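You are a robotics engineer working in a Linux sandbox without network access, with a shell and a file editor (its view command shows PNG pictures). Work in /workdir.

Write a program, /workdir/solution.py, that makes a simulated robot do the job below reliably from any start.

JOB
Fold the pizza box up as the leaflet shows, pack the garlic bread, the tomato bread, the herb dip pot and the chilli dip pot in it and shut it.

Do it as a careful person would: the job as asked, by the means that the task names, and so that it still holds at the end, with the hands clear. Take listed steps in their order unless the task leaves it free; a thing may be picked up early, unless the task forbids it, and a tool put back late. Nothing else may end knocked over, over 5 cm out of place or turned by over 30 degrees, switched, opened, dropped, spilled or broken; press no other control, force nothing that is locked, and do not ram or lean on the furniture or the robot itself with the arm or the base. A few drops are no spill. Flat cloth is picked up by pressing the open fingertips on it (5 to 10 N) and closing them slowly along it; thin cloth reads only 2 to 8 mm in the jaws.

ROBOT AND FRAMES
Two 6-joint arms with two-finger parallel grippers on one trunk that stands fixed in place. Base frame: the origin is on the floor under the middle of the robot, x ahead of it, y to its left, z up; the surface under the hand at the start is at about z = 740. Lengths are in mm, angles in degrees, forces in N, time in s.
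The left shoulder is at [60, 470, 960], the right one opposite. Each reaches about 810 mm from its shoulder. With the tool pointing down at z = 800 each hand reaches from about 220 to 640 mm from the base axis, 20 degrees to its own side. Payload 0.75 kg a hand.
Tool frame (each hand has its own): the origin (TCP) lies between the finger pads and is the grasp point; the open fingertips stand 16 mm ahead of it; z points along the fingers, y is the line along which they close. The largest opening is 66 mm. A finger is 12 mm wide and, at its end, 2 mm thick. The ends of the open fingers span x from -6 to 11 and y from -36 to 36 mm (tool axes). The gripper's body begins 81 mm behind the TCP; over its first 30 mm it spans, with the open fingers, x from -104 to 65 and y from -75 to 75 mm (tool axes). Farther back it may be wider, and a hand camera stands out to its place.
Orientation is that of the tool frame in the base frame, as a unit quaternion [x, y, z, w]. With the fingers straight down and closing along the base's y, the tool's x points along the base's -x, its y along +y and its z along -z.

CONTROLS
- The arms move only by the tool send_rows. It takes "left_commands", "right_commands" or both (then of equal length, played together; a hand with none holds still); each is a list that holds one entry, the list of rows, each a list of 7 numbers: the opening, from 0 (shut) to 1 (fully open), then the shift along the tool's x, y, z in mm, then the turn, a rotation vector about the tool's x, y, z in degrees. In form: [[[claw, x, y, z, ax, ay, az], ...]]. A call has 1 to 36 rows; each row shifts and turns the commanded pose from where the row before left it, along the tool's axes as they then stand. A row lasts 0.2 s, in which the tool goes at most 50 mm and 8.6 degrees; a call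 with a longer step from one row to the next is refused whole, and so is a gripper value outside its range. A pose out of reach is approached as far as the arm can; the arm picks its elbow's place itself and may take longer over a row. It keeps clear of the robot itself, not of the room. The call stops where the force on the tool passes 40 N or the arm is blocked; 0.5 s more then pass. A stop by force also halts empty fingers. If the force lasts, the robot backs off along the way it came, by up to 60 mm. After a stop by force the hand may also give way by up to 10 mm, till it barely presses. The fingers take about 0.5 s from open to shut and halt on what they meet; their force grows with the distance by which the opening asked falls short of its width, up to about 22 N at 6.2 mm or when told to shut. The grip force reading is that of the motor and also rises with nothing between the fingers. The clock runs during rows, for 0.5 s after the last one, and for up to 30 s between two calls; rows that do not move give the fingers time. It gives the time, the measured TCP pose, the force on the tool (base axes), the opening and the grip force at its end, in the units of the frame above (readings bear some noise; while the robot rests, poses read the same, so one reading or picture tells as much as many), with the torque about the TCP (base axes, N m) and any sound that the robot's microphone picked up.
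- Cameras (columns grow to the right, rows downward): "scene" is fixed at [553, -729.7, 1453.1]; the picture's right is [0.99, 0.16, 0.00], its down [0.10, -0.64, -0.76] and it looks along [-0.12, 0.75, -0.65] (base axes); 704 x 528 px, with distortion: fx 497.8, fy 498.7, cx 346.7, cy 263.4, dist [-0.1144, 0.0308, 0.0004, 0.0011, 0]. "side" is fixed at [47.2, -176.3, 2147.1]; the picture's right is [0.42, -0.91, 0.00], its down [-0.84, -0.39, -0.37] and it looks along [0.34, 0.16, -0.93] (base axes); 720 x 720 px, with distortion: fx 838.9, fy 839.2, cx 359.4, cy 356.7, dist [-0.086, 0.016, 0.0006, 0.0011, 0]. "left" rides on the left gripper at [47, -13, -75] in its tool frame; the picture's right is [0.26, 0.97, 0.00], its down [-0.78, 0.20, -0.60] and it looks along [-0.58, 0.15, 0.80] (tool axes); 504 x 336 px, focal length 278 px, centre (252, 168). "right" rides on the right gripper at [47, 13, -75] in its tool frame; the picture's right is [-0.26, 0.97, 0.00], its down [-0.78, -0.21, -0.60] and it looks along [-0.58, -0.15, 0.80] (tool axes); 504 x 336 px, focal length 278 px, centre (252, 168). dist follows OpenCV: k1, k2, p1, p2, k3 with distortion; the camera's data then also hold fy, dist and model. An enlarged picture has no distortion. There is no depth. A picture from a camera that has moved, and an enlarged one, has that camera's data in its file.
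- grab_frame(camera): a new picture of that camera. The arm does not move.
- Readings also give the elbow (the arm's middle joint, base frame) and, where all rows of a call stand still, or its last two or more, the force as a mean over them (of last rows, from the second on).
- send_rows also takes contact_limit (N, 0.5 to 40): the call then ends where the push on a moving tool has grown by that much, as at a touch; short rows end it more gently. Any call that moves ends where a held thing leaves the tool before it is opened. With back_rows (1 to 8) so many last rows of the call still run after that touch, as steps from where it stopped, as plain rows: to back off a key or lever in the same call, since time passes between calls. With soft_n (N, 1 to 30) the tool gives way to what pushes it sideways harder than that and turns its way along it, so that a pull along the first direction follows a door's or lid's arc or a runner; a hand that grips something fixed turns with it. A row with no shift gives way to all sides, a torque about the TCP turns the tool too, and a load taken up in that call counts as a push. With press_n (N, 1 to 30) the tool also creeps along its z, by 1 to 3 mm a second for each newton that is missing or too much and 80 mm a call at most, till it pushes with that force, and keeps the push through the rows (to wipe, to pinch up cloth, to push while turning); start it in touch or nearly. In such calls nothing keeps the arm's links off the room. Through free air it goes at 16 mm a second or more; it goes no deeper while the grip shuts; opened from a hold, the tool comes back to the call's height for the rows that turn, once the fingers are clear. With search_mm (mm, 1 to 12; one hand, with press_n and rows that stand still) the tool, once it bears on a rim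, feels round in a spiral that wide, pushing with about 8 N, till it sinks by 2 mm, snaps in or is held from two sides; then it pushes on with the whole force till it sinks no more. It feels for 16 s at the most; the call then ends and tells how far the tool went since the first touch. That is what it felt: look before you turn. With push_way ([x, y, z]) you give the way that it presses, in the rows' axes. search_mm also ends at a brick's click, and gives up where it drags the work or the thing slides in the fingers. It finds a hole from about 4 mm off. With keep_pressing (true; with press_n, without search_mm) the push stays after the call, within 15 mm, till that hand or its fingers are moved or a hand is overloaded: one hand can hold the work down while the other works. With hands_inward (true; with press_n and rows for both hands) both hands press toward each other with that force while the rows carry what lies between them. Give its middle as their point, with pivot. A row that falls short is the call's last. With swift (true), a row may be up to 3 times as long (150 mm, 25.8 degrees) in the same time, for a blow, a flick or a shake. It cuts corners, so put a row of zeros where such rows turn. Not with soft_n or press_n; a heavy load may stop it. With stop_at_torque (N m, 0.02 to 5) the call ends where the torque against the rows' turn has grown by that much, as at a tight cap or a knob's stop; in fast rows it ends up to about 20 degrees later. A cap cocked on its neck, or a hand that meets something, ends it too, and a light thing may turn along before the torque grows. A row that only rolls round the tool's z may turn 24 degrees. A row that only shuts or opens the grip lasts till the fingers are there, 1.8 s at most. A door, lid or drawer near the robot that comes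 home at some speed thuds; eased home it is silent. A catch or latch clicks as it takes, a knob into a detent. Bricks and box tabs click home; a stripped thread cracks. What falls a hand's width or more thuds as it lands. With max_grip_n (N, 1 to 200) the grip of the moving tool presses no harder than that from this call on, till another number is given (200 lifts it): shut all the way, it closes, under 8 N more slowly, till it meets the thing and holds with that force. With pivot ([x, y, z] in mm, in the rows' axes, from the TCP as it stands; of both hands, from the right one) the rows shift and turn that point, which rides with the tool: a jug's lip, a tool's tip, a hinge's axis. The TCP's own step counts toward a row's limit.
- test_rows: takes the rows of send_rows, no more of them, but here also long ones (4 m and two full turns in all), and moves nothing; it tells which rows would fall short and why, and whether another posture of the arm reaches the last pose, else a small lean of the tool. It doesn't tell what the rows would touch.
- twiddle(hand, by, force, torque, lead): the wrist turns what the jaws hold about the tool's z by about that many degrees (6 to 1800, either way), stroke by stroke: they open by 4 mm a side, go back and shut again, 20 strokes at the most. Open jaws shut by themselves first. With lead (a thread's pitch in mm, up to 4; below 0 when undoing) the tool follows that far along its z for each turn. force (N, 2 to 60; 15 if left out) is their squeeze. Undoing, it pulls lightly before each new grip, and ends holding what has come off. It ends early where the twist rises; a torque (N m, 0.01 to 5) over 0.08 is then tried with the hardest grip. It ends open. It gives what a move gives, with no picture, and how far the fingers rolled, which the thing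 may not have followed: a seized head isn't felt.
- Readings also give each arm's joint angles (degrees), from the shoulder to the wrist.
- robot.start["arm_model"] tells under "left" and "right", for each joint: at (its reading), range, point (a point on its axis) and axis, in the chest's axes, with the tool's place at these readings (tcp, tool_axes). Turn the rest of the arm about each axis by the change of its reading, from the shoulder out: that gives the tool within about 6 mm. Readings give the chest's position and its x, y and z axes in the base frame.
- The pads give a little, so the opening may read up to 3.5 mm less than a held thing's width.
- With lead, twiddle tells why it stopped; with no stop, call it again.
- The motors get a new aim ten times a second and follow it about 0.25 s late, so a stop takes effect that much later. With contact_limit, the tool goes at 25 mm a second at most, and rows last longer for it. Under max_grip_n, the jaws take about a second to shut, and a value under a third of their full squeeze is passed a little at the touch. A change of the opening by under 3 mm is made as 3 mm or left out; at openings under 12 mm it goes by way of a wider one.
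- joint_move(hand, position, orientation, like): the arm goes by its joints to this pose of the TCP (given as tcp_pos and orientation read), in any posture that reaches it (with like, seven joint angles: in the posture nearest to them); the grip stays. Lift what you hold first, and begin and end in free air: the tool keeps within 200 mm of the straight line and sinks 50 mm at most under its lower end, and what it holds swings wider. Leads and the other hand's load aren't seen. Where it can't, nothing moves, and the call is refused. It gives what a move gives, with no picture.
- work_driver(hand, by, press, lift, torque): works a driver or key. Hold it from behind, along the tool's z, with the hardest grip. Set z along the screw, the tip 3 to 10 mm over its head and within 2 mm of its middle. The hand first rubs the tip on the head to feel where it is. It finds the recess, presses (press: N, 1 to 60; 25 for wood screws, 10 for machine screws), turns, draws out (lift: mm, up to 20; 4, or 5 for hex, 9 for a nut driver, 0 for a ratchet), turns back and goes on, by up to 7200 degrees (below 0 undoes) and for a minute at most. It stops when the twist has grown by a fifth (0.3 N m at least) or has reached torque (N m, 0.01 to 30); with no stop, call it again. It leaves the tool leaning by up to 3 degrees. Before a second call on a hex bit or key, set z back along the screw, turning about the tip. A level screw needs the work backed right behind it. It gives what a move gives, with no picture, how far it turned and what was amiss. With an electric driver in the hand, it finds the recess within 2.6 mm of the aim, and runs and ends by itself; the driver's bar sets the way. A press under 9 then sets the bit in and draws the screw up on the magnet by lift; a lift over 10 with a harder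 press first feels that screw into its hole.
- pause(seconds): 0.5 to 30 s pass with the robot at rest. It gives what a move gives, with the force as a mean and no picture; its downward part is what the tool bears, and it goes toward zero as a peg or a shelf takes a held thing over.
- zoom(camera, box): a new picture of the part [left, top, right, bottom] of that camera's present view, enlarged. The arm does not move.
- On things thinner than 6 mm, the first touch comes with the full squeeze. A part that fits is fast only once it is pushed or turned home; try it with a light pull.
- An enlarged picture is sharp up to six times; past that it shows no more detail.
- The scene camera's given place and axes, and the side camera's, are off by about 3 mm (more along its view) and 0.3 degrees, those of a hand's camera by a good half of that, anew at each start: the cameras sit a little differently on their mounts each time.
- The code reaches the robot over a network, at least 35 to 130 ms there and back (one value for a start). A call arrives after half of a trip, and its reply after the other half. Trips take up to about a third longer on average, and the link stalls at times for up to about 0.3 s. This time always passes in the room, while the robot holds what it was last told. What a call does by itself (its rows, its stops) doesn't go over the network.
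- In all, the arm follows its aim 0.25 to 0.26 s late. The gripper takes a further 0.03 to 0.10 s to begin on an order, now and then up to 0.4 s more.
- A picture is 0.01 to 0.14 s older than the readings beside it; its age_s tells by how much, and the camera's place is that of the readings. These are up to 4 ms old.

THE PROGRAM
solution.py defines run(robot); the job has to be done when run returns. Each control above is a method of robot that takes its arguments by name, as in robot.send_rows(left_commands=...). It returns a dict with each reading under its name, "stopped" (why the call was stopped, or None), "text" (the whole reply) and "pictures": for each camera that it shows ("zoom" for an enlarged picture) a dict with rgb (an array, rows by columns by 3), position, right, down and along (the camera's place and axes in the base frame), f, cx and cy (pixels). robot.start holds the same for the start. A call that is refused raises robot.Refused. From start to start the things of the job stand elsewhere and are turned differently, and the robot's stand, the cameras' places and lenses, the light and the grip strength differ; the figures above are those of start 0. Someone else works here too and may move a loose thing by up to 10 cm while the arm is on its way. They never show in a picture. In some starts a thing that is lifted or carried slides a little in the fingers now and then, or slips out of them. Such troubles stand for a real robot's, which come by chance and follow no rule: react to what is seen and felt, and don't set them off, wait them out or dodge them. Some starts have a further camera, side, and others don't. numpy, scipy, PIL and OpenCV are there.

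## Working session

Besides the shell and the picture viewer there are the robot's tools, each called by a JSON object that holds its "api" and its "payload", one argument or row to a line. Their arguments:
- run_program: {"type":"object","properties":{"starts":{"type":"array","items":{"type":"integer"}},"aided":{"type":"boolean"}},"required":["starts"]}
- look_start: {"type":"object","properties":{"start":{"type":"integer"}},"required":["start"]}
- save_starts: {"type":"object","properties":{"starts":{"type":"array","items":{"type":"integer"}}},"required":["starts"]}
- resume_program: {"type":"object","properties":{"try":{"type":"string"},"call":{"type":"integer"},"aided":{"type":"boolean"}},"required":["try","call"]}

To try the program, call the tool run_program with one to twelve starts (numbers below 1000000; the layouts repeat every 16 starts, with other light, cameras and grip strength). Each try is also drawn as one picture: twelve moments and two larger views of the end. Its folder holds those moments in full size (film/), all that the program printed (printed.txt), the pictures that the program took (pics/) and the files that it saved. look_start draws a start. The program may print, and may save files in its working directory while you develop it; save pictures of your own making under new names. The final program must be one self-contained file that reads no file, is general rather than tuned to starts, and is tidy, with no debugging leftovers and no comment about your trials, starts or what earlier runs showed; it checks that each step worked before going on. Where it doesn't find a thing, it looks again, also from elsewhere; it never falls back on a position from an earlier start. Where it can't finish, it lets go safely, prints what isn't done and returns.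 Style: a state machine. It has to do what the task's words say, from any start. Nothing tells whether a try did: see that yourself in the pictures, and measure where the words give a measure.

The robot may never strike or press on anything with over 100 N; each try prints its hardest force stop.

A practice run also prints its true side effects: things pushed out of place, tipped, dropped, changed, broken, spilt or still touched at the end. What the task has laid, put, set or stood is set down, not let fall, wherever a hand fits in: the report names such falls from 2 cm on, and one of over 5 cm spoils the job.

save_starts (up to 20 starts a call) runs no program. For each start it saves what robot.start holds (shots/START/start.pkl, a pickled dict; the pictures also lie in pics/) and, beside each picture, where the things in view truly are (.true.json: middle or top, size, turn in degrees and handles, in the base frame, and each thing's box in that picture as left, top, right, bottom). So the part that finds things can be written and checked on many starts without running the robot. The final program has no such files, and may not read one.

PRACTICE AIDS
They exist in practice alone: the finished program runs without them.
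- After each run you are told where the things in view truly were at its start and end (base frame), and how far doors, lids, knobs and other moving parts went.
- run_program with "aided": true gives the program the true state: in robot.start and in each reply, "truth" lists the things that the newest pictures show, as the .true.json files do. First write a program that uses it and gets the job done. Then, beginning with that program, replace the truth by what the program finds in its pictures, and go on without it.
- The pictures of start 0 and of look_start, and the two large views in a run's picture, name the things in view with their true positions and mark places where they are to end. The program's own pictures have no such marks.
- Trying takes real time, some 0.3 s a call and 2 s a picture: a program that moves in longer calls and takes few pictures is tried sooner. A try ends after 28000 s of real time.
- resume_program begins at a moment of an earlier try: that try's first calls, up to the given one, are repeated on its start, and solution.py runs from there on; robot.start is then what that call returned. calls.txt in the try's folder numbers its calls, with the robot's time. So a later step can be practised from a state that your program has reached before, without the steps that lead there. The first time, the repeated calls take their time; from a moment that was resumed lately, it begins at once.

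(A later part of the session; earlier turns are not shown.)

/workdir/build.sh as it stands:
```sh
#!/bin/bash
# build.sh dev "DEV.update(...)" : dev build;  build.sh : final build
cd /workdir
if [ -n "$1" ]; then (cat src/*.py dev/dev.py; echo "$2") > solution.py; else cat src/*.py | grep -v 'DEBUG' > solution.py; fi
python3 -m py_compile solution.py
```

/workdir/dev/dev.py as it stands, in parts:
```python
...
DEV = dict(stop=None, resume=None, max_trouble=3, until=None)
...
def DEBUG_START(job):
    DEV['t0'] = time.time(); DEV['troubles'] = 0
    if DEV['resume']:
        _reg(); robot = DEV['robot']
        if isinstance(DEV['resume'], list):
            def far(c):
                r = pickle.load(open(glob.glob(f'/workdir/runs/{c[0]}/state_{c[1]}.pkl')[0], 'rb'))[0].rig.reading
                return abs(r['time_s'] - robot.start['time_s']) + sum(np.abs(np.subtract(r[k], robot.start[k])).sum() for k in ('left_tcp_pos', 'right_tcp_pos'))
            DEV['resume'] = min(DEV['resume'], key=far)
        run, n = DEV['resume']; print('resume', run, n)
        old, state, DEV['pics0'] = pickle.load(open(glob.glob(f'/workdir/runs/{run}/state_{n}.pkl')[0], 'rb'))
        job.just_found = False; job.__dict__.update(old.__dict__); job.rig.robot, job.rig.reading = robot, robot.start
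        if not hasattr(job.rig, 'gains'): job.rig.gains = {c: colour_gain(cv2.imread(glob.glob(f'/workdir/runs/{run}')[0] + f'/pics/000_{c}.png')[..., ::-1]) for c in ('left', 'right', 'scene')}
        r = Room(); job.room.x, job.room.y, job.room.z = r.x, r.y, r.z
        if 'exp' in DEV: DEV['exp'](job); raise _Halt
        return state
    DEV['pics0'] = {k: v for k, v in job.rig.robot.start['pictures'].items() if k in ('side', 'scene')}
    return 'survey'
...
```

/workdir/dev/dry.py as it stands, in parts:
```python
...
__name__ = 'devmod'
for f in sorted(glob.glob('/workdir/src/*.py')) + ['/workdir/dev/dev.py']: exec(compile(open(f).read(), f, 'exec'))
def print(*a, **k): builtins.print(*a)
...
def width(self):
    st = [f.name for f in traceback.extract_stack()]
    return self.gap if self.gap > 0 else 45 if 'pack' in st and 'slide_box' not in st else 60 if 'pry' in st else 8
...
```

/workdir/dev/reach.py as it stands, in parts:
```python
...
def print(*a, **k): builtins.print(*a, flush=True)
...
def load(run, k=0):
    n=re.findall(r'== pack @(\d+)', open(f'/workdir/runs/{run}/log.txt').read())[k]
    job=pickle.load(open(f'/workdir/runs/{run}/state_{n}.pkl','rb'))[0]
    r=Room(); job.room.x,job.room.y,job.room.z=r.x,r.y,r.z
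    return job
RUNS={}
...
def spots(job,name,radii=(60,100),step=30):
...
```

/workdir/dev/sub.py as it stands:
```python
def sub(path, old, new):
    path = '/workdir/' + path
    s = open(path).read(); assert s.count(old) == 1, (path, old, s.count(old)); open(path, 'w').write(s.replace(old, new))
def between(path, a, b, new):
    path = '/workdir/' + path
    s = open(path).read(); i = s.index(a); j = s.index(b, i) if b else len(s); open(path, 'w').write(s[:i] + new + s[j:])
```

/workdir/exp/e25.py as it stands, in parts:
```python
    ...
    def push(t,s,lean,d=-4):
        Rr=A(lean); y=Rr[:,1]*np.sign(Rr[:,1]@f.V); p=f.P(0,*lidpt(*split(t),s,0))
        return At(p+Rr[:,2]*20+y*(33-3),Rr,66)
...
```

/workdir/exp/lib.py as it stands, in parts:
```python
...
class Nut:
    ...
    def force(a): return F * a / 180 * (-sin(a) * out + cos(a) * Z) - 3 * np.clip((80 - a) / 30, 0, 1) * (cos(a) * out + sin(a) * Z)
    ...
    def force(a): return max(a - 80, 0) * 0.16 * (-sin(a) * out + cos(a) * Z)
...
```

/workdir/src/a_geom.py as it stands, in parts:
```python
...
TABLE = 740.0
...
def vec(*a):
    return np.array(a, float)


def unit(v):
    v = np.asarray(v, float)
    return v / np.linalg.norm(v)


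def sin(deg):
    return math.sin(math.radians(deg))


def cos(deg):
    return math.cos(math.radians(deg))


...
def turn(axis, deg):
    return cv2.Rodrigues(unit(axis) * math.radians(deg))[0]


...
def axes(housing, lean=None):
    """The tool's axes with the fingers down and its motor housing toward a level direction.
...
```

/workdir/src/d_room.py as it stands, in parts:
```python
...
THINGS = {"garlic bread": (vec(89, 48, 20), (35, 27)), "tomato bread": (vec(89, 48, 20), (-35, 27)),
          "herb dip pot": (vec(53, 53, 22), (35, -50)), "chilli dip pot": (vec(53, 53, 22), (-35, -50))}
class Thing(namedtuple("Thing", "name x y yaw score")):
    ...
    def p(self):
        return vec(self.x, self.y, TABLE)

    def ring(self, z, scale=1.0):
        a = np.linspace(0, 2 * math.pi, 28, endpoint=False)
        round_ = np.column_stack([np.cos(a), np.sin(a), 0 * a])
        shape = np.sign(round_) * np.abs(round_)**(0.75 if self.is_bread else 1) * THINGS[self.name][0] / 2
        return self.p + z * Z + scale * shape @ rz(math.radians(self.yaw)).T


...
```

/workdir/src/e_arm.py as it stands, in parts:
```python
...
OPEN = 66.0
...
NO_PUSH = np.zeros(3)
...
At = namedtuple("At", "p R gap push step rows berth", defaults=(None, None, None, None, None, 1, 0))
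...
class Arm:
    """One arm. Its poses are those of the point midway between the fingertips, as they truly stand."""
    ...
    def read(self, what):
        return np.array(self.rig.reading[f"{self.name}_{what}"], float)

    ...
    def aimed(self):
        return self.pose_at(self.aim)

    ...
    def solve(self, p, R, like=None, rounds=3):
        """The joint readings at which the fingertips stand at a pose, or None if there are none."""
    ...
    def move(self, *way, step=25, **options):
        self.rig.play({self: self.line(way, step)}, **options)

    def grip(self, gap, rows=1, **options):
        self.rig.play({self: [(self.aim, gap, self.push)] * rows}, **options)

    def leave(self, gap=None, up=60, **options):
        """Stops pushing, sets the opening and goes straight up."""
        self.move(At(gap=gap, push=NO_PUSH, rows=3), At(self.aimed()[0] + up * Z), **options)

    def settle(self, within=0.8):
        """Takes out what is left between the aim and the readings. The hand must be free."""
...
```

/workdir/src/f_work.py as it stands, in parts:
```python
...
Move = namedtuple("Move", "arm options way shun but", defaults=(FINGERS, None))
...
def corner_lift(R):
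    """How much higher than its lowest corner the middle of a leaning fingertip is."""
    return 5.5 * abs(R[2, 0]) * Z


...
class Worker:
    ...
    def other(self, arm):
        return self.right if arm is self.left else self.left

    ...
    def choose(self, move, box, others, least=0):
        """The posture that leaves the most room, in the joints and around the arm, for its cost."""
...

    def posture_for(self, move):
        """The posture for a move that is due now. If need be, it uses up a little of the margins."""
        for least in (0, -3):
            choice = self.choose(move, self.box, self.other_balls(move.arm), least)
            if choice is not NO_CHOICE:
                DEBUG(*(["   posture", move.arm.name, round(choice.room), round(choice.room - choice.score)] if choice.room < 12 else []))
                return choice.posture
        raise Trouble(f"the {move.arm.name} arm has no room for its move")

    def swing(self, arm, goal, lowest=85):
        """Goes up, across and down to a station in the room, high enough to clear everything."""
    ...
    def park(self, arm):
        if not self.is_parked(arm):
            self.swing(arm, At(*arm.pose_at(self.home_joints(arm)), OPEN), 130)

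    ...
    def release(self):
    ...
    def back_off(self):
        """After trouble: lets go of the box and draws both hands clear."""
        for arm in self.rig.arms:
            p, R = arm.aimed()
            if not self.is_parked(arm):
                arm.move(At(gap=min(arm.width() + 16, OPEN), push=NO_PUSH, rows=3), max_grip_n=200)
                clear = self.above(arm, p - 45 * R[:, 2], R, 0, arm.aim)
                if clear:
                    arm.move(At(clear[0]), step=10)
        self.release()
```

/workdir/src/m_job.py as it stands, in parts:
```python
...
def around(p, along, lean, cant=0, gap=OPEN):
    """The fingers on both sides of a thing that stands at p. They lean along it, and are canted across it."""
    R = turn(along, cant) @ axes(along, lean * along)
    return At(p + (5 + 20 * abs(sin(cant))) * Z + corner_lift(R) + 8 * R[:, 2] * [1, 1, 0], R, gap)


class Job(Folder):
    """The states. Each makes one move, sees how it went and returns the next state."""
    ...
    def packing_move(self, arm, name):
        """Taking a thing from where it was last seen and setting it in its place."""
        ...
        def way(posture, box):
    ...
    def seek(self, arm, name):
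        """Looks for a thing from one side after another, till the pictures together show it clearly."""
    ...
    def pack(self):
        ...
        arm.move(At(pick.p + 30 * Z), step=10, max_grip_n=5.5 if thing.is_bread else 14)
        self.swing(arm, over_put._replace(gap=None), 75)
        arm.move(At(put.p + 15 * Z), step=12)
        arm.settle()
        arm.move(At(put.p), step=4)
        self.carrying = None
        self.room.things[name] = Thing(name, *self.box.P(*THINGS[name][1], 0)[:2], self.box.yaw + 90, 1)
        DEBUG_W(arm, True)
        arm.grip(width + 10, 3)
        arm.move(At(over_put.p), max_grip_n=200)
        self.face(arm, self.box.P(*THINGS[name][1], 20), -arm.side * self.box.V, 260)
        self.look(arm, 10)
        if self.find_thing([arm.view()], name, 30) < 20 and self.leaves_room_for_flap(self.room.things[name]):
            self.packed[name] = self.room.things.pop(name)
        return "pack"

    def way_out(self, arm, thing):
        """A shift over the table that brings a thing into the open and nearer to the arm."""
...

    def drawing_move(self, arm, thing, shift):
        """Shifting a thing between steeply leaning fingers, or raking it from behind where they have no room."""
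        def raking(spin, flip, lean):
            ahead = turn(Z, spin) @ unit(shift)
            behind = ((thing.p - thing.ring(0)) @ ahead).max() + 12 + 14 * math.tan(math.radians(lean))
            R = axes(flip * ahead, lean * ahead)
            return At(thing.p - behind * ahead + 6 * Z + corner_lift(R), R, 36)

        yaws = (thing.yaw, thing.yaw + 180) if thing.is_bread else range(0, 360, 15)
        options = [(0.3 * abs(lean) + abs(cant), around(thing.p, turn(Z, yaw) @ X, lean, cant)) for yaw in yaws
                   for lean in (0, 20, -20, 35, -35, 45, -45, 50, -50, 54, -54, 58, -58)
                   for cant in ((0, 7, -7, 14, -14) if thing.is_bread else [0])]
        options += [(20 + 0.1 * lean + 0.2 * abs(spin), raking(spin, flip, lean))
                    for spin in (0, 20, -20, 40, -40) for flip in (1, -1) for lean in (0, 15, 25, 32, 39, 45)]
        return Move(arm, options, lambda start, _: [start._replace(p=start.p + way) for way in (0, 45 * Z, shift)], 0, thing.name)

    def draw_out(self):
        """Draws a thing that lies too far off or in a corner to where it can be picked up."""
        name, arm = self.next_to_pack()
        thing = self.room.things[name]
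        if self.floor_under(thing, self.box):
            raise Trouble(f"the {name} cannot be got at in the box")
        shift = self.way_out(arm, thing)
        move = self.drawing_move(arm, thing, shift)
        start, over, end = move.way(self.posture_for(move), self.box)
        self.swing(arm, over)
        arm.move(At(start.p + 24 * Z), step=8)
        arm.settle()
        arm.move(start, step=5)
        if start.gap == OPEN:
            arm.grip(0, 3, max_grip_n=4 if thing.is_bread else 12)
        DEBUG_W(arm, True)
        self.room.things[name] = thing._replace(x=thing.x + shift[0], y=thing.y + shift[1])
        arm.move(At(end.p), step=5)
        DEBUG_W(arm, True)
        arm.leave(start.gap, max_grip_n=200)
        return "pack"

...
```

```bash
cd /workdir && python3 -c "
import pickle; S=pickle.load(open('shots/0/start.pkl','rb')); print(S['arm_model']['right']['range'])" && python3 - <<'EOF'
exec(open('/workdir/dev/sub.py').read())
sub('src/f_work.py','''    def posture_for(self, move):
        """The posture for a move that is due now. If need be, it uses up a little of the margins."""
        for least in (0, -3):
''','''    def posture_for(self, move, margin=3):
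        """The posture for a move that is due now. If need be, it uses up some of the margins."""
        for least in range(0, -margin - 1, -3):
''')
between('src/m_job.py','''    def drawing_move(''','''    def draw_out(''','''    def drawing_move(self, arm, thing, shift):
        """Shifting a thing between steeply leaning fingers, or raking it from behind where they have no room."""
        def gripping(yaw, lean, cant, short):
            along = turn(Z, yaw) @ X
            return around(thing.p + short * (np.sign(lean) * along + 0.4 * Z), along, lean, cant)

        def raking(spin, flip, lean):
            ahead = turn(Z, spin) @ unit(shift)
            behind = ((thing.p - thing.ring(0)) @ ahead).max() + 10 + 0.25 * lean
            R = axes(flip * ahead, lean * ahead)
            return At(thing.p - behind * ahead + 7 * Z + corner_lift(R), R, 36)

        grips = product((thing.yaw, thing.yaw + 180), (0, 7, -7, 14, -14)) if thing.is_bread else product(range(0, 360, 10), [0])
        options = [(0.2 * lean + abs(cant) + short / 4, gripping(yaw, s * lean, cant, short)) for yaw, cant in grips
                   for lean in (0, 20, 35, 45, 50, 54) for s in (1, -1) for short in (0, 6, 12, 17) if lean > 40 or not short]
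        options += [(10 + 0.1 * lean + 0.2 * abs(spin), raking(spin, flip, lean))
                    for spin in (0, 20, -20, 40, -40) for flip in (1, -1) for lean in (0, 15, 25, 32, 39)]
        return Move(arm, options, lambda start, _: [start._replace(p=start.p + way) for way in (0, 45 * Z, shift)], 0, thing.name)

''')
sub('src/m_job.py','move.way(self.posture_for(move), self.box)\n        self.swing(arm, over)\n        arm.move(At(start.p + 24','move.way(self.posture_for(move, 9), self.box)\n        self.swing(arm, over)\n        arm.move(At(start.p + 24')
EOF
grep -n 'def between' -A8 dev/sub.py; grep -c 'def draw_out' src/m_job.py
cat > /tmp/t.py <<'EOF'
exec(open('/workdir/dev/reach.py').read())
def DEBUG(*a): pass
tot=bad=left=0
for L in sorted(RUNS):
    job=load(RUNS[L]); out=[]
    for name in THINGS:
        t0=job.room.things[name]; arm=job.left if t0.is_bread else job.right
        def direct():
            m=job.packing_move(arm,name); pm=m._replace(way=lambda p,b,m=m: m.way(p,job.box)[2:])
            return job.choose(pm,None,None).room
        job.other_balls=lambda arm: None
        for t in list(spots(job,name)):
            job.room.things[name]=t; tot+=1
            if direct()<=0:
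                bad+=1; sh=job.way_out(arm,t); m=job.drawing_move(arm,t,sh)
                s=f"{name[:4]}({t.x:.0f},{t.y:.0f}) d{np.linalg.norm((t.p-arm.shoulder)[:2]):.0f} "
                try: st=job.posture_for(m,9)
                except Trouble: left+=1; s+='NONE'
                else:
                    c=job.choose(m._replace(options=[(0,st)]),job.box,None,-20); q=np.degrees(arm.solve(st.p,st.R))
                    job.room.things[name]=t._replace(x=t.x+sh[0],y=t.y+sh[1])
                    s+=f"{'grip' if st.gap==OPEN else 'rake'}{np.degrees(np.arccos(-st.R[2,2])):.0f}{'u' if st.R[2,0]>0 else 'd'} o{(st.p-t.p)@unit(st.R[:,2]*[1,1,0]+1e-9):.0f} q5={q[4]:.0f} r{c.room:.0f}>{direct():.0f}"
                out.append(s)
        del job.room.things[name]
    print(L,'; '.join(out))
print(tot,bad,left)
EOF
time OMP_NUM_THREADS=1 timeout 570 python3 /tmp/t.py 2>&1 | cut -c1-700
```

```text
[[-175.0, 175.0], [-104.0, 70.0], [0.0, 0.0], [2.0, 178.0], [-175.0, 175.0], [-105.0, 126.0], [-175.0, 175.0]]
4:def between(path, a, b, new):
5-    path = '/workdir/' + path
6-    s = open(path).read(); i = s.index(a); j = s.index(b, i) if b else len(s); open(path, 'w').write(s[:i] + new + s[j:])
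1
0 toma(666,329) d622 grip14d o2 q5=68 r-3>13; toma(716,342) d668 grip24u o3 q5=49 r-6>11
1 garl(328,526) d274 rake39d o45 q5=47 r1>22; garl(298,534) d246 rake32d o43 q5=39 r-6>21; garl(268,526) d215 grip14d o2 q5=23 r-3>16; garl(384,524) d329 rake39u o44 q5=47 r7>22; chil(745,-184) d742 grip54d o-11 q5=11 r3>9; chil(732,-134) d751 grip54u o-11 q5=10 r-9>5
2 toma(778,418) d720 grip45u o6 q5=24 r3>11; toma(678,518) d620 rake39u o53 q5=48 r4>18
3 toma(670,527) d613 grip24d o3 q5=43 r3>19; toma(640,536) d584 grip14d o2 q5=74 r-2>21; toma(610,527) d553 rake39u o44 q5=72 r8>22; toma(727,526) d669 grip37d o5 q5=28 r1>15
4 herb(471,-408) d416 grip50u o-11 q5=90 r-3>13; chil(744,-263) d715 grip45u o-6 q5=23 r4>9; chil(731,-213) d719 grip45u o-11 q5=23 r5>12
5 garl(457,532) d402 rake32d o45 q5=40 r-5>22; garl(407,519) d350 grip14d o2 q5=36 r5>22; chil(756,-252) d729 grip45u o-6 q5=22 r5>11; chil(747,-222) d731 grip45u o-6 q5=21 r5>10; chil(796,-252) d767 NONE; chil(782,-302) d741 grip45u o-6 q5=21 r3>8
6 herb(706,-128) d731 grip45d o-11 q5=21 r7>12; herb(754,-158) d761 NONE; herb(741,-108) d771 NONE; herb(704,-72) d758 grip54d o-11 q5=14 r2>8; herb(741,-209) d730 grip45u o-11 q5=20 r7>-1; chil(761,-256) d733 grip54d o6 q5=8 r3>9; chil(748,-206) d737 grip45u o-11 q5=23 r5>13
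7 toma(664,525) d607 rake39u o49 q5=62 r-2>16; toma(634,533) d578 rake39u o44 q5=74 r-1>22; toma(604,525) d547 rake39u o44 q5=69 r7>22; toma(721,523) d663 grip24d o3 q5=57 r-1>14; toma(547,523) d490 rake39u o44 q5=62 r9>22
8 toma(707,530) d650 NONE; toma(604,530) d547 rake39u o44 q5=67 r1>18; chil(750,-244) d726 grip45u o-6 q5=22 r6>15; chil(742,-214) d729 grip45u o-6 q5=22 r6>14; chil(790,-244) d764 NONE; chil(777,-194) d768 NONE; chil(740,-157) d749 grip54d o-11 q5=9 r4>9; chil(777,-294) d738 grip45u o-6 q5=21 r4>10
9 toma(665,526) d608 rake39u o46 q5=52 r9>16
10 
11 toma(675,516) d617 rake39u o49 q5=47 r8>18; chil(748,-158) d755 NONE; chil(740,-128) d761 NONE; chil(718,-106) d752 NONE; chil(688,-98) d730 grip45u o-11 q5=26 r3>11; chil(740,-188) d736 grip54d o-11 q5=9 r4>10; chil(788,-158) d792 NONE; chil(688,-58) d751 NONE; chil(738,-245) d714 grip45u o-11 q5=23 r7>10; chil(775,-208) d761 NONE
12 toma(786,422) d728 grip45u o-11 q5=32 r4>7; toma(736,509) d677 grip24u o3 q5=48 r3>13; toma(686,522) d628 grip14d o2 q5=72 r3>18; chil(768,-290) d731 grip45u o-11 q5=21 r8>9; chil(760,-260) d731 grip45d o6 q5=22 r3>15; chil(808,-290) d770 NONE; chil(795,-240) d770 NONE; chil(758,-203) d747 grip54d o-6 q5=10 r5>12; chil(758,-376) d704 grip45u o-11 q5=20 r-8>2; chil(795,-340) d746 grip50d o-11 q5=16 r6>6
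13 
14 toma(644,543) d589 rake39u o44 q5=64 r-4>18; toma(701,541) d645 NONE; chil(778,-258) d748 grip54d o0 q5=8 r1>11; chil(764,-208) d752 grip54d o-11 q5=11 r4>10; chil(728,-171) d732 grip45u o-11 q5=21 r7>14
15 toma(731,507) d672 grip24u o3 q5=52 r4>14; herb(427,-367) d381 grip20d o3 q5=58 r-4>20; chil(724,-165) d730 grip45u o-0 q5=23 r3>13; chil(715,-135) d736 grip54d o0 q5=9 r3>12; chil(694,-113) d727 grip45u o-11 q5=22 r7>14; chil(764,-165) d767 NONE; chil(750,-115) d776 NONE; chil(750,-215) d736 grip45u o-11 q5=23 r5>13
1183 77 17
real	1m4.354s
user	1m3.505s
sys	0m0.380s
```

```bash
cd /workdir && python3 - <<'EOF'
exec(open('/workdir/dev/sub.py').read())
sub('src/m_job.py','(0.2 * lean + abs(cant) + short / 4,','(0.15 * lean + abs(cant) + short / 2,')
sub('dev/dev.py',"        if 'exp' in DEV:","        if 'pre' in DEV: DEV['pre'](job)\n        if 'exp' in DEV:")
EOF
cat > exp/push.py <<'EOF'
def push_thing(job, name, goal):
    thing = job.room.things[name]; arm = job.left if thing.is_bread else job.right
    job.park(job.other(arm)); job.seek(arm, name); thing = job.room.things[name]
    shift = vec(*goal, TABLE) - thing.p; ahead = unit(shift)
    back = ((thing.p - thing.ring(0)) @ ahead).max()
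    tip = back if thing.is_bread else 19
    def st(flip, lean):
        R = axes(flip * ahead, -lean * ahead)
        return At(thing.p - (back + 14) * ahead + 7 * Z + corner_lift(R), R, 36)
    run = shift + (back + 14 - tip - 3) * ahead
    move = Move(arm, [(0.1 * lean, st(flip, lean)) for flip in (1, -1) for lean in (0, 15, 25, 35, 42, 48)],
                lambda s, _: [s._replace(p=s.p + w) for w in (0, 45 * Z, run)], 0, name)
    start, over, end = move.way(job.posture_for(move, 9), job.box)
    job.swing(arm, over); arm.move(At(start.p + 24 * Z), step=8); arm.settle(); arm.move(start, step=5); arm.move(At(end.p), step=5)
    arm.move(At(end.p - 15 * ahead), step=5); arm.leave()
    job.room.things[name] = thing._replace(x=goal[0], y=goal[1]); print('pushed', name, goal)
def out_to(job, name, d):
    t = job.room.things[name]; arm = job.left if t.is_bread else job.right
    return (arm.shoulder + d * unit((t.p - arm.shoulder) * [1, 1, 0]))[:2]
def pre(job):
    job.release()
    push_thing(job, 'garlic bread', (job.room.things['garlic bread'].x + 15, 535))
    push_thing(job, 'tomato bread', out_to(job, 'tomato bread', 735))
    push_thing(job, 'chilli dip pot', (60 + 746 * cos(17), -470 + 746 * sin(17)))
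DEV.update(resume=('142_start5042', 624), pre=pre, until='swing_lid', max_trouble=4)
EOF
./build.sh dev "$(cat exp/push.py)"; cat > /tmp/x.py <<'EOF'
exec(open('/workdir/exp/push.py').read()); DEV['max_trouble']=0
Arm.settle=lambda *a: None
EOF
EXTRA=/tmp/x.py timeout 500 python3 dev/dry.py 142_start5042 624 2>&1 | tail -40 | cut -c1-200
```

```text
resume 142_start5042 624
pushed garlic bread (np.float64(487.0), 535)
   posture left 4 4
pushed tomato bread [792.5 408.4]
   posture right -6 4
pushed chilli dip pot (773.4033479484244, -251.89070827683838)
== pack @648 t=65 cpu=0 [400.6 139.8  -1.3]
== draw_out @650 t=74 cpu=13 [400.6 139.8  -1.3]
   posture left 1 19
== pack @656 t=86 cpu=13 [400.6 139.8  -1.3]
== pack @672 t=113 cpu=13 [400.6 139.8  -1.3]
== draw_out @673 t=119 cpu=22 [400.6 139.8  -1.3]
   posture left 3 11
== pack @679 t=130 cpu=22 [400.6 139.8  -1.3]
   posture left 12 17
== pack @695 t=166 cpu=29 [400.6 139.8  -1.3]
slide [400.6 139.8  -1.3] to [387. 110.   0.]
   pinch the front wall 8
   posture right 11 13
== pack @724 t=225 cpu=37 [387. 110.   0.]
== draw_out @725 t=229 cpu=42 [387. 110.   0.]
   posture right 2 11
== pack @731 t=240 cpu=42 [387. 110.   0.]
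   posture right 11 17
== pack @747 t=277 cpu=47 [387. 110.   0.]
== swing_lid @747 t=277 cpu=47 [387. 110.   0.]
HALT
```

{"api": "resume_program", "payload": {
  "try": "142_start5042",
  "call": 624,
  "aided": true
}}

```text
start 5042: the program ran to its end; ended at 1747 s after 262 calls; force stops 1, the hardest at 40 N; side effects: garlic bread broken; garlic bread is still touched; picture: runs/144_start5042/film.png
truly, at the start (base frame, mm): pizza box middle [411.0, 154.0, 741.0], turned 159.0 degrees; garlic bread middle [466.0, 466.0, 750.0], turned -105.0 degrees; pizza box inside top [410.0, 153.0, 743.0], turned 159.0 degrees; tomato bread middle [671.0, 419.0, 750.0], turned -102.0 degrees; herb dip pot middle [401.0, -296.0, 751.0], turned -76.0 degrees; chilli dip pot middle [588.0, -284.0, 751.0], turned -108.0 degrees; pizza box lid middle [328.0, -67.0, 741.0], turned to 0.0 degrees (shut 90.0, open 0.0); pizza box left lid wing middle [426.0, -107.0, 741.0], turned to 0.0 degrees (shut 90.0, open 0.0); pizza box back wall middle [369.0, 41.0, 741.0], turned to -0.0 degrees (shut 90.0, open 0.0); pizza box right lid wing middle [228.0, -33.0, 741.0], turned to 0.0 degrees (shut 90.0, open 0.0); pizza box lid flap middle [289.0, -171.0, 741.0], turned to 0.0 degrees (shut 90.0, open 0.0); pizza box left back ear middle [477.0, 1.0, 741.0], turned to 0.0 degrees (shut 90.0, open 0.0); pizza box right back ear middle [261.0, 82.0, 741.0], turned to 0.0 degrees (shut 90.0, open 0.0); pizza box right front ear middle [346.0, 309.0, 741.0], turned to -0.0 degrees (shut 90.0, open 0.0); pizza box front wall middle [453.0, 267.0, 741.0], turned to -0.0 degrees (shut 90.0, open 0.0); pizza box wall top middle [463.0, 293.0, 741.0], turned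 to 0.0 degrees (shut 90.0, open 0.0)
truly, at the end (base frame, mm): pizza box middle [393.0, 144.0, 741.0], turned 178.0 degrees; garlic bread middle [478.0, 462.0, 750.0], turned -95.0 degrees; pizza box inside top [393.0, 142.0, 743.0], turned 178.0 degrees; tomato bread middle [779.0, 408.0, 750.0], turned -102.0 degrees; herb dip pot middle [401.0, -296.0, 751.0], turned -76.0 degrees; chilli dip pot middle [762.0, -247.0, 751.0], turned -94.0 degrees; pizza box left front ear middle [458.0, 236.0, 766.0], turned to 89.6 degrees (shut 90.0, open 0.0); pump barrel middle [355.0, -492.0, 794.0], turned -90.0 degrees; pump barrel middle [355.0, -382.0, 794.0], turned -90.0 degrees; pump plunger middle [355.0, -438.0, 811.0], turned -90.0 degrees; pizza box front wall middle [396.0, 241.0, 766.0], turned to 89.4 degrees (shut 90.0, open 0.0); pizza box wall top middle [396.0, 237.0, 790.0], turned to 88.3 degrees (shut 90.0, open 0.0); pizza box inner wall middle [396.0, 234.0, 766.0], turned to 90.8 degrees (shut 90.0, open 0.0); pump plunger middle [355.0, -548.0, 811.0], turned -90.0 degrees; pizza box right front ear middle [333.0, 239.0, 766.0], turned to 89.6 degrees (shut 90.0, open 0.0); pizza box left side middle [485.0, 141.0, 766.0], turned to 89.1 degrees (shut 90.0, open 0.0)
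truly, parts that move: pizza box lid turns from 90 (shut) to 0 (open) degrees: 0 at the start, -16.6 to 10.9 on the way, -1.9 at the end; pizza box left lid wing turns from 90 (shut) to 0 (open) degrees: 0 at the start, 0 to 172 on the way, 102.5 at the end; pizza box back wall turns from 90 (shut) to 0 (open) degrees: -0 at the start, -0.8 to 85.1 on the way, 23.8 at the end; pizza box right lid wing turns from 90 (shut) to 0 (open) degrees: 0 at the start, 0 to 170.9 on the way, 92.6 at the end; pizza box lid flap turns from 90 (shut) to 0 (open) degrees: 0 at the start, -26 to 126 on the way, 74 at the end; pizza box left back ear turns from 90 (shut) to 0 (open) degrees: 0 at the start, -26.6 to 149.3 on the way, 87.8 at the end; pizza box right back ear turns from 90 (shut) to 0 (open) degrees: 0 at the start, -43.6 to 151.2 on the way, 88.9 at the end; pizza box right front ear turns from 90 (shut) to 0 (open) degrees: -0 at the start, -43.6 to 151.4 on the way, 89.6 at the end
While packing: the fingers have missed the garlic bread
While packing: the fingers have missed the garlic bread
While packing: the fingers have missed the garlic bread
While packing: the fingers have missed the garlic bread
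While packing: the fingers have missed the garlic bread
HALT
```

```bash
cd /workdir && cut -c1-190 runs/144_start5042/log.txt | head -60; ls runs/144_start5042/pics | head -20
```

```text
resume 142_start5042 624
  thing 627 garl 472,464,163 s0.95 ([466.0, 466.0, 750.0], -105.0, 0)
pushed garlic bread (np.float64(487.0), 535)
  thing 636 toma 677,418,168 s0.94 ([671.0, 419.0, 750.0], -102.0, 0)
   posture left 4 4
pushed tomato bread [792.5 408.4]
  thing 648 chil 598,-286,0 s0.92 ([588.0, -284.0, 751.0], -108.0, 0)
   posture right -5 4
pushed chilli dip pot (773.4033479484244, -251.89070827683838)
== pack @658 t=1454 real=34
  thing 661 garl 489,534,165 s0.91 ([483.0, 537.0, 750.0], -103.0, 0)
== draw_out @661 t=1463 real=49
   posture left 0 19
   w 40.0
   w 40.0
== pack @670 t=1492 real=60
  thing 672 garl 487,468,166 s0.79 ([481.0, 471.0, 750.0], -105.0, 4)
  thing 674 garl 488,468,163 s0.77 ([481.0, 471.0, 750.0], -105.0, 4)
  thing 679 garl 486,466,166 s0.58 ([481.0, 471.0, 750.0], -105.0, 4)
   w 32.4
While packing: the fingers have missed the garlic bread
   at pack
  snap 683 trouble [393. 144.  -2.] tip 0 fW 89 FW 89 WT 88 IW 91
  look 693 * 0.90/637 [400.9 139.8  -1.3] err [ 7.9 -4.2  0.7] 
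== pack @693 t=1528 real=78
  thing 695 garl 488,466,166 s0.77 ([480.0, 468.0, 750.0], -106.0, 4)
  thing 697 garl 488,466,163 s0.73 ([480.0, 468.0, 750.0], -106.0, 4)
  thing 702 garl 484,464,167 s0.54 ([480.0, 468.0, 750.0], -106.0, 4)
  thing 707 garl 487,466,166 s0.58 ([480.0, 468.0, 750.0], -106.0, 4)
  thing 712 garl 484,464,168 s0.55 ([480.0, 468.0, 750.0], -106.0, 4)
   w 31.3
While packing: the fingers have missed the garlic bread
   at pack
  snap 716 trouble [393. 144.  -2.] tip 0 fW 89 FW 89 WT 88 IW 91
  look 726 * 0.92/634 [401.1 139.8  -1.3] err [ 8.1 -4.2  0.7] 
== pack @726 t=1570 real=100
  thing 728 garl 487,464,170 s0.71 ([479.0, 466.0, 750.0], -104.0, 4)
  thing 730 garl 486,465,165 s0.68 ([479.0, 466.0, 750.0], -104.0, 4)
  thing 735 garl 482,461,169 s0.50 ([479.0, 466.0, 750.0], -104.0, 4)
  thing 737 garl 488,465,167 s0.54 ([479.0, 466.0, 750.0], -104.0, 4)
  thing 742 garl 484,462,-7 s0.50 ([479.0, 466.0, 750.0], -104.0, 4)
== pack @742 t=1582 real=108
  thing 744 garl 486,464,170 s0.70 ([479.0, 466.0, 750.0], -104.0, 4)
  thing 746 garl 486,464,170 s0.78 ([479.0, 466.0, 750.0], -104.0, 4)
  thing 748 garl 486,466,164 s0.68 ([479.0, 466.0, 750.0], -104.0, 4)
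  thing 753 garl 484,462,168 s0.51 ([479.0, 466.0, 750.0], -104.0, 4)
  thing 758 garl 488,466,169 s0.53 ([479.0, 466.0, 750.0], -104.0, 4)
  thing 763 garl 484,462,-6 s0.51 ([479.0, 466.0, 750.0], -104.0, 4)
== pack @763 t=1601 real=117
  thing 765 garl 487,464,170 s0.69 ([479.0, 466.0, 750.0], -104.0, 4)
  thing 767 garl 486,464,166 s0.78 ([479.0, 466.0, 750.0], -104.0, 4)
  thing 769 garl 486,465,164 s0.68 ([479.0, 466.0, 750.0], -104.0, 4)
  thing 772 garl 484,461,168 s0.50 ([479.0, 466.0, 750.0], -104.0, 4)
  thing 777 garl 488,466,168 s0.55 ([479.0, 466.0, 750.0], -104.0, 4)
  thing 782 garl 485,463,-8 s0.51 ([479.0, 466.0, 750.0], -104.0, 4)
== pack @782 t=1618 real=126
  thing 784 garl 487,465,170 s0.69 ([479.0, 466.0, 750.0], -104.0, 4)
  thing 786 garl 487,464,167 s0.78 ([479.0, 466.0, 750.0], -104.0, 4)
  thing 788 garl 487,465,164 s0.68 ([479.0, 466.0, 750.0], -104.0, 4)
  thing 793 garl 483,462,168 s0.51 ([479.0, 466.0, 750.0], -104.0, 4)
685_right.json
685_right.png
688_left.json
688_left.png
697_left.json
697_left.png
710_right.json
710_right.png
723_left.json
723_left.png
735_left.json
735_left.png
737_left.json
737_left.png
742_left.json
742_left.png
745_zoom.json
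745_zoom.png
746_zoom.json
746_zoom.png
```

```bash
cd /workdir && python3 - <<'EOF'
exec(open('/workdir/dev/sub.py').read())
sub('src/e_arm.py','''    def leave(self, gap=None, up=60, **options):
        """Stops pushing, sets the opening and goes straight up."""
        self.move(At(gap=gap, push=NO_PUSH, rows=3), At(self.aimed()[0] + up * Z), **options)
''','''    def let_go(self, wider):
        """Opens the fingers a little, and only then lifts the limit on their force."""
        self.gap = self.width()
        self.move(At(gap=min(self.gap + wider, OPEN), push=NO_PUSH, rows=3), At())
        self.grip(self.gap, max_grip_n=200)

    def leave(self, gap=None, up=60):
        """Stops pushing, sets the opening and goes straight up."""
        self.move(At(gap=gap, push=NO_PUSH, rows=3), At(self.aimed()[0] + up * Z))
''')
sub('src/f_work.py','''                arm.move(At(gap=min(arm.width() + 16, OPEN), push=NO_PUSH, rows=3), max_grip_n=200)
''','''                arm.let_go(16)
''')
sub('src/m_job.py','''        arm.leave(start.gap, max_grip_n=200)
''','''        arm.let_go(16)
        arm.leave()
''')
sub('src/m_job.py','''        arm.grip(width + 10, 3)
        arm.move(At(over_put.p), max_grip_n=200)
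''','''        arm.grip(width + 10, 3)
        arm.move(At(over_put.p), max_grip_n=200)
''')
EOF
grep -n 'leave(' src/*.py | grep -v '\.leave()\|leave([0-9O]' ; grep -n 'max_grip_n' src/*.py | cut -c1-170
./build.sh dev "$(cat exp/push.py)"; EXTRA=/tmp/x.py timeout 500 python3 dev/dry.py 142_start5042 624 2>&1 | tail -3 | cut -c1-200
```

```text
src/e_arm.py:140:    def leave(self, gap=None, up=60):
src/f_work.py:236:            arm.leave(start.gap)
src/f_work.py:325:            getattr(self.rig, HOLDS[name].hand).leave(up=75)
src/e_arm.py:138:        self.grip(self.gap, max_grip_n=200)
src/f_work.py:297:        arm.grip(0, max_grip_n=200, **options)
src/g_fold.py:60:            arm.grip(0, max_grip_n=17)
src/g_fold.py:72:                *(lever(R, roll, OPEN)._replace(gap=OPEN, push=NO_PUSH, rows=3) for roll in (30, 12) if roll < rolled), max_grip_n=200)
src/g_fold.py:94:        arm.grip(0, max_grip_n=200)
src/g_fold.py:181:        self.go(arm, first._replace(push=-3 * Z, rows=3), rest[0], rest[1]._replace(push=NO_PUSH), *rest[2:], step=5, max_grip_n=200)
src/g_fold.py:312:        arm.grip(0, max_grip_n=200)
src/m_job.py:301:        arm.grip(0, 3, max_grip_n=4 if thing.is_bread else 12)
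src/m_job.py:312:        arm.move(At(pick.p + 30 * Z), step=10, max_grip_n=5.5 if thing.is_bread else 14)
src/m_job.py:321:        arm.move(At(over_put.p), max_grip_n=200)
src/m_job.py:371:            arm.grip(0, 3, max_grip_n=4 if thing.is_bread else 12)
== pack @753 t=283 cpu=44 [387. 110.   0.]
== swing_lid @753 t=283 cpu=44 [387. 110.   0.]
HALT
```

{"api": "resume_program", "payload": {
  "try": "142_start5042",
  "call": 624,
  "aided": true
}}

```text
start 5042: the program ran to its end; ended at 1768 s after 192 calls; force stops 0; side effects: none; picture: runs/145_start5042/film.png
truly, at the start (base frame, mm): pizza box middle [411.0, 154.0, 741.0], turned 159.0 degrees; garlic bread middle [466.0, 466.0, 750.0], turned -105.0 degrees; pizza box inside top [410.0, 153.0, 743.0], turned 159.0 degrees; tomato bread middle [671.0, 419.0, 750.0], turned -102.0 degrees; herb dip pot middle [401.0, -296.0, 751.0], turned -76.0 degrees; chilli dip pot middle [588.0, -284.0, 751.0], turned -108.0 degrees; pizza box lid middle [328.0, -67.0, 741.0], turned to 0.0 degrees (shut 90.0, open 0.0); pizza box left lid wing middle [426.0, -107.0, 741.0], turned to 0.0 degrees (shut 90.0, open 0.0); pizza box back wall middle [369.0, 41.0, 741.0], turned to -0.0 degrees (shut 90.0, open 0.0); pizza box right lid wing middle [228.0, -33.0, 741.0], turned to 0.0 degrees (shut 90.0, open 0.0); pizza box lid flap middle [289.0, -171.0, 741.0], turned to 0.0 degrees (shut 90.0, open 0.0); pizza box left back ear middle [477.0, 1.0, 741.0], turned to 0.0 degrees (shut 90.0, open 0.0); pizza box right back ear middle [261.0, 82.0, 741.0], turned to 0.0 degrees (shut 90.0, open 0.0); pizza box right front ear middle [346.0, 309.0, 741.0], turned to -0.0 degrees (shut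 90.0, open 0.0); pizza box front wall middle [453.0, 267.0, 741.0], turned to -0.0 degrees (shut 90.0, open 0.0); pizza box wall top middle [463.0, 293.0, 741.0], turned to 0.0 degrees (shut 90.0, open 0.0)
truly, at the end (base frame, mm): pizza box middle [367.0, 111.0, 741.0], turned -180.0 degrees; garlic bread middle [403.0, 135.0, 753.0], turned 180.0 degrees; pizza box inside top [367.0, 110.0, 743.0], turned -180.0 degrees; tomato bread middle [333.0, 136.0, 753.0], turned 1.0 degrees; herb dip pot middle [402.0, 61.0, 754.0], turned -165.0 degrees; chilli dip pot middle [332.0, 58.0, 754.0], turned -41.0 degrees; pizza box right lid wing middle [282.0, -113.0, 809.0], turned to 92.6 degrees (shut 90.0, open 0.0); pizza box right back ear middle [303.0, 18.0, 766.0], turned to 88.8 degrees (shut 90.0, open 0.0); pizza box lid middle [368.0, -116.0, 790.0], turned to -1.8 degrees (shut 90.0, open 0.0); pizza box back wall middle [368.0, -8.0, 750.0], turned to 21.7 degrees (shut 90.0, open 0.0); pizza box left back ear middle [432.0, 17.0, 766.0], turned to 87.6 degrees (shut 90.0, open 0.0); pizza box left lid wing middle [451.0, -113.0, 809.0], turned to 102.5 degrees (shut 90.0, open 0.0); pizza box lid flap middle [368.0, -201.0, 841.0], turned to 73.9 degrees (shut 90.0, open 0.0); pizza box right side middle [276.0, 111.0, 766.0], turned to 89.5 degrees (shut 90.0, open 0.0); pizza box left side middle [459.0, 112.0, 766.0], turned to 89.1 degrees (shut 90.0, open 0.0); pizza box wall top middle [367.0, 205.0, 790.0], turned to 86.9 degrees (shut 90.0, open 0.0)
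truly, parts that move: pizza box lid turns from 90 (shut) to 0 (open) degrees: 0 at the start, -1.9 to 0 on the way, -1.8 at the end; pizza box left lid wing turns from 90 (shut) to 0 (open) degrees: 0 at the start, 0 to 102.5 on the way, 102.5 at the end; pizza box back wall turns from 90 (shut) to 0 (open) degrees: -0 at the start, -0 to 23.8 on the way, 21.7 at the end; pizza box right lid wing turns from 90 (shut) to 0 (open) degrees: 0 at the start, 0 to 92.6 on the way, 92.6 at the end; pizza box lid flap turns from 90 (shut) to 0 (open) degrees: 0 at the start, 0 to 74 on the way, 73.9 at the end; pizza box left back ear turns from 90 (shut) to 0 (open) degrees: 0 at the start, 0 to 87.8 on the way, 87.6 at the end; pizza box right back ear turns from 90 (shut) to 0 (open) degrees: 0 at the start, 0 to 88.9 on the way, 88.8 at the end; pizza box right front ear turns from 90 (shut) to 0 (open) degrees: -0 at the start, -0 to 89.6 on the way, 89.6 at the end
HALT
```

```bash
cd /workdir && cut -c1-150 runs/145_start5042/log.txt | grep -v '  look' | head -70
```

```text
resume 142_start5042 624
  thing 627 garl 472,463,163 s0.95 ([466.0, 466.0, 750.0], -105.0, 0)
pushed garlic bread (np.float64(487.0), 535)
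  thing 638 toma 678,418,167 s0.94 ([671.0, 419.0, 750.0], -102.0, 0)
   posture left 4 4
pushed tomato bread [792.5 408.4]
  thing 650 chil 598,-286,0 s0.92 ([588.0, -284.0, 751.0], -108.0, 0)
   posture right -5 4
pushed chilli dip pot (773.4033479484244, -251.89070827683838)
== pack @660 t=1455 real=31
  thing 663 garl 488,536,165 s0.91 ([482.0, 539.0, 750.0], -102.0, 0)
== draw_out @663 t=1464 real=47
   posture left 1 24
   w 40.9
   w 37.0
== pack @674 t=1495 real=58
  thing 676 garl 489,472,164 s0.91 ([483.0, 474.0, 750.0], -104.0, 0)
  thing 678 garl 489,472,165 s0.90 ([483.0, 474.0, 750.0], -104.0, 0)
  thing 683 garl 488,472,166 s0.73 ([483.0, 474.0, 750.0], -104.0, 0)
   w 41.5
   w 38.4
  thing 700 garl 439,160,90 s0.81 ([429.0, 166.0, 753.0], 178.0, 0)
== pack @700 t=1531 real=76
  thing 702 toma 784,412,167 s0.87 ([776.0, 414.0, 750.0], -100.0, 0)
== draw_out @702 t=1537 real=87
   posture left 3 8
   w 40.8
   w 39.3
== pack @713 t=1565 real=97
  thing 715 toma 717,414,168 s0.91 ([709.0, 416.0, 750.0], -100.0, 0)
  thing 717 toma 716,414,170 s0.84 ([709.0, 416.0, 750.0], -100.0, 0)
  thing 722 toma 715,414,170 s0.72 ([709.0, 416.0, 750.0], -100.0, 0)
   w 41.2
   w 38.9
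  thing 739 toma 368,162,88 s0.81 ([360.0, 169.0, 753.0], -1.0, 0)
== pack @739 t=1616 real=130
  thing 742 herb 416,-298,0 s0.71 ([405.0, -295.0, 751.0], -76.0, 0)
slide [401.  140.6  -1.5] to [375. 110.   0.]
   pinch the front wall 8.5
   posture right 8 9
  thing 756 herb 414,-298,0 s0.87 ([405.0, -295.0, 751.0], -76.0, 0)
  thing 761 herb 415,-298,0 s0.83 ([405.0, -295.0, 751.0], -76.0, 0)
   w 49.6
   w 49.5
  thing 778 herb 412,60,0 s0.82 ([402.0, 61.0, 754.0], -165.0, 0)
== pack @778 t=1693 real=174
  thing 780 chil 772,-248,0 s0.82 ([763.0, -246.0, 751.0], -101.0, 0)
== draw_out @780 t=1696 real=180
   posture right 2 11
   w 51.4
   w 51.4
== pack @791 t=1719 real=189
  thing 793 chil 705,-272,0 s0.85 ([696.0, -270.0, 751.0], -101.0, 0)
   posture right 11 17
  thing 795 chil 707,-272,0 s0.89 ([696.0, -270.0, 751.0], -101.0, 0)
  thing 800 chil 707,-272,0 s0.82 ([696.0, -270.0, 751.0], -101.0, 0)
   w 49.9
   w 49.5
  thing 816 chil 342,58,0 s0.75 ([332.0, 58.0, 754.0], -41.0, 0)
== pack @816 t=1767 real=218
== swing_lid @816 t=1767 real=218
HALT
```

```bash
cd /workdir && cat > exp/push2.py <<'EOF'
_dm = Job.drawing_move
def only_rake(self, arm, thing, shift):
    m = _dm(self, arm, thing, shift)
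    return m._replace(options=[o for o in m.options if o[1].gap != OPEN]) if thing.is_bread else m
Job.drawing_move = only_rake
def pre(job):
    job.release()
    push_thing(job, 'garlic bread', (job.room.things['garlic bread'].x - 30, 538))
    push_thing(job, 'tomato bread', (660, 532))
    push_thing(job, 'chilli dip pot', (60 + 757 * cos(22), -470 + 757 * sin(22)))
DEV.update(pre=pre)
EOF
cat exp/push.py exp/push2.py > /tmp/p.py; ./build.sh dev "$(cat /tmp/p.py)"; cat > /tmp/x.py <<'EOF'
exec(open('/tmp/p.py').read()); DEV['max_trouble']=0
Arm.settle=lambda *a: None
EOF
EXTRA=/tmp/x.py timeout 500 python3 dev/dry.py 142_start5042 624 2>&1 | tail -40 | cut -c1-200
```

```text
resume 142_start5042 624
pushed garlic bread (np.float64(442.0), 538)
Traceback (most recent call last):
  File "/workdir/dev/dev.py", line 133, in run
    try: _run(robot)
         ~~~~^^^^^^^
  File "/workdir/src/m_job.py", line 445, in run
    state = DEBUG_START(job)
  File "/workdir/dev/dev.py", line 104, in DEBUG_START
    if 'pre' in DEV: DEV['pre'](job)
                     ~~~~~~~~~~^^^^^
  File "<string>", line 34, in pre
  File "<string>", line 13, in push_thing
  File "/workdir/src/f_work.py", line 117, in posture_for
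    raise Trouble(f"the {move.arm.name} arm has no room for its move")
devmod.Trouble: the left arm has no room for its move

Traceback (most recent call last):
  File "/workdir/dev/dry.py", line 38, in <module>
    run(Robot())
    ~~~^^^^^^^^^
  File "/workdir/dev/dev.py", line 133, in run
    try: _run(robot)
         ~~~~^^^^^^^
  File "/workdir/src/m_job.py", line 445, in run
    state = DEBUG_START(job)
  File "/workdir/dev/dev.py", line 104, in DEBUG_START
    if 'pre' in DEV: DEV['pre'](job)
                     ~~~~~~~~~~^^^^^
  File "<string>", line 34, in pre
  File "<string>", line 13, in push_thing
  File "/workdir/src/f_work.py", line 117, in posture_for
    raise Trouble(f"the {move.arm.name} arm has no room for its move")
devmod.Trouble: the left arm has no room for its move
```

```bash
cd /workdir && sed -i "/tomato bread', (660/d" exp/push2.py; cat exp/push.py exp/push2.py > /tmp/p.py; ./build.sh dev "$(cat /tmp/p.py)"; EXTRA=/tmp/x.py timeout 500 python3 dev/dry.py 142_start5042 624 2>&1 | tail -22 | cut -c1-200
```

```text
  File "<string>", line 13, in push_thing
  File "/workdir/src/f_work.py", line 117, in posture_for
    raise Trouble(f"the {move.arm.name} arm has no room for its move")
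devmod.Trouble: the right arm has no room for its move

Traceback (most recent call last):
  File "/workdir/dev/dry.py", line 38, in <module>
    run(Robot())
    ~~~^^^^^^^^^
  File "/workdir/dev/dev.py", line 133, in run
    try: _run(robot)
         ~~~~^^^^^^^
  File "/workdir/src/m_job.py", line 445, in run
    state = DEBUG_START(job)
  File "/workdir/dev/dev.py", line 104, in DEBUG_START
    if 'pre' in DEV: DEV['pre'](job)
                     ~~~~~~~~~~^^^^^
  File "<string>", line 34, in pre
  File "<string>", line 13, in push_thing
  File "/workdir/src/f_work.py", line 117, in posture_for
    raise Trouble(f"the {move.arm.name} arm has no room for its move")
devmod.Trouble: the right arm has no room for its move
```

```bash
cd /workdir && sed -i "s/(60 + 757 \* cos(22), -470 + 757 \* sin(22)))/(60 + 746 * cos(17), -470 + 746 * sin(17)))\n    push_thing(job, 'chilli dip pot', (60 + 756 * cos(17), -470 + 756 * sin(17)))/" exp/push2.py; cat exp/push.py exp/push2.py > /tmp/p.py; ./build.sh dev "$(cat /tmp/p.py)"; EXTRA=/tmp/x.py timeout 500 python3 dev/dry.py 142_start5042 624 2>&1 | tail -22 | cut -c1-200
```

```text
pushed garlic bread (np.float64(442.0), 538)
   posture right -6 4
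pushed chilli dip pot (773.4033479484244, -251.89070827683838)
   posture right 4 5
pushed chilli dip pot (782.9663955080548, -248.966991229611)
== pack @648 t=61 cpu=0 [400.6 139.8  -1.3]
== draw_out @650 t=68 cpu=12 [400.6 139.8  -1.3]
   posture left -9 13
== pack @657 t=82 cpu=12 [400.6 139.8  -1.3]
== pack @673 t=110 cpu=12 [400.6 139.8  -1.3]
== pack @689 t=149 cpu=16 [400.6 139.8  -1.3]
slide [400.6 139.8  -1.3] to [387. 110.   0.]
   pinch the front wall 8
   posture right 11 13
== pack @718 t=207 cpu=23 [387. 110.   0.]
== draw_out @719 t=211 cpu=27 [387. 110.   0.]
   posture right 3 17
== pack @727 t=224 cpu=27 [387. 110.   0.]
   posture right 9 17
== pack @743 t=261 cpu=32 [387. 110.   0.]
== swing_lid @743 t=261 cpu=32 [387. 110.   0.]
HALT
```

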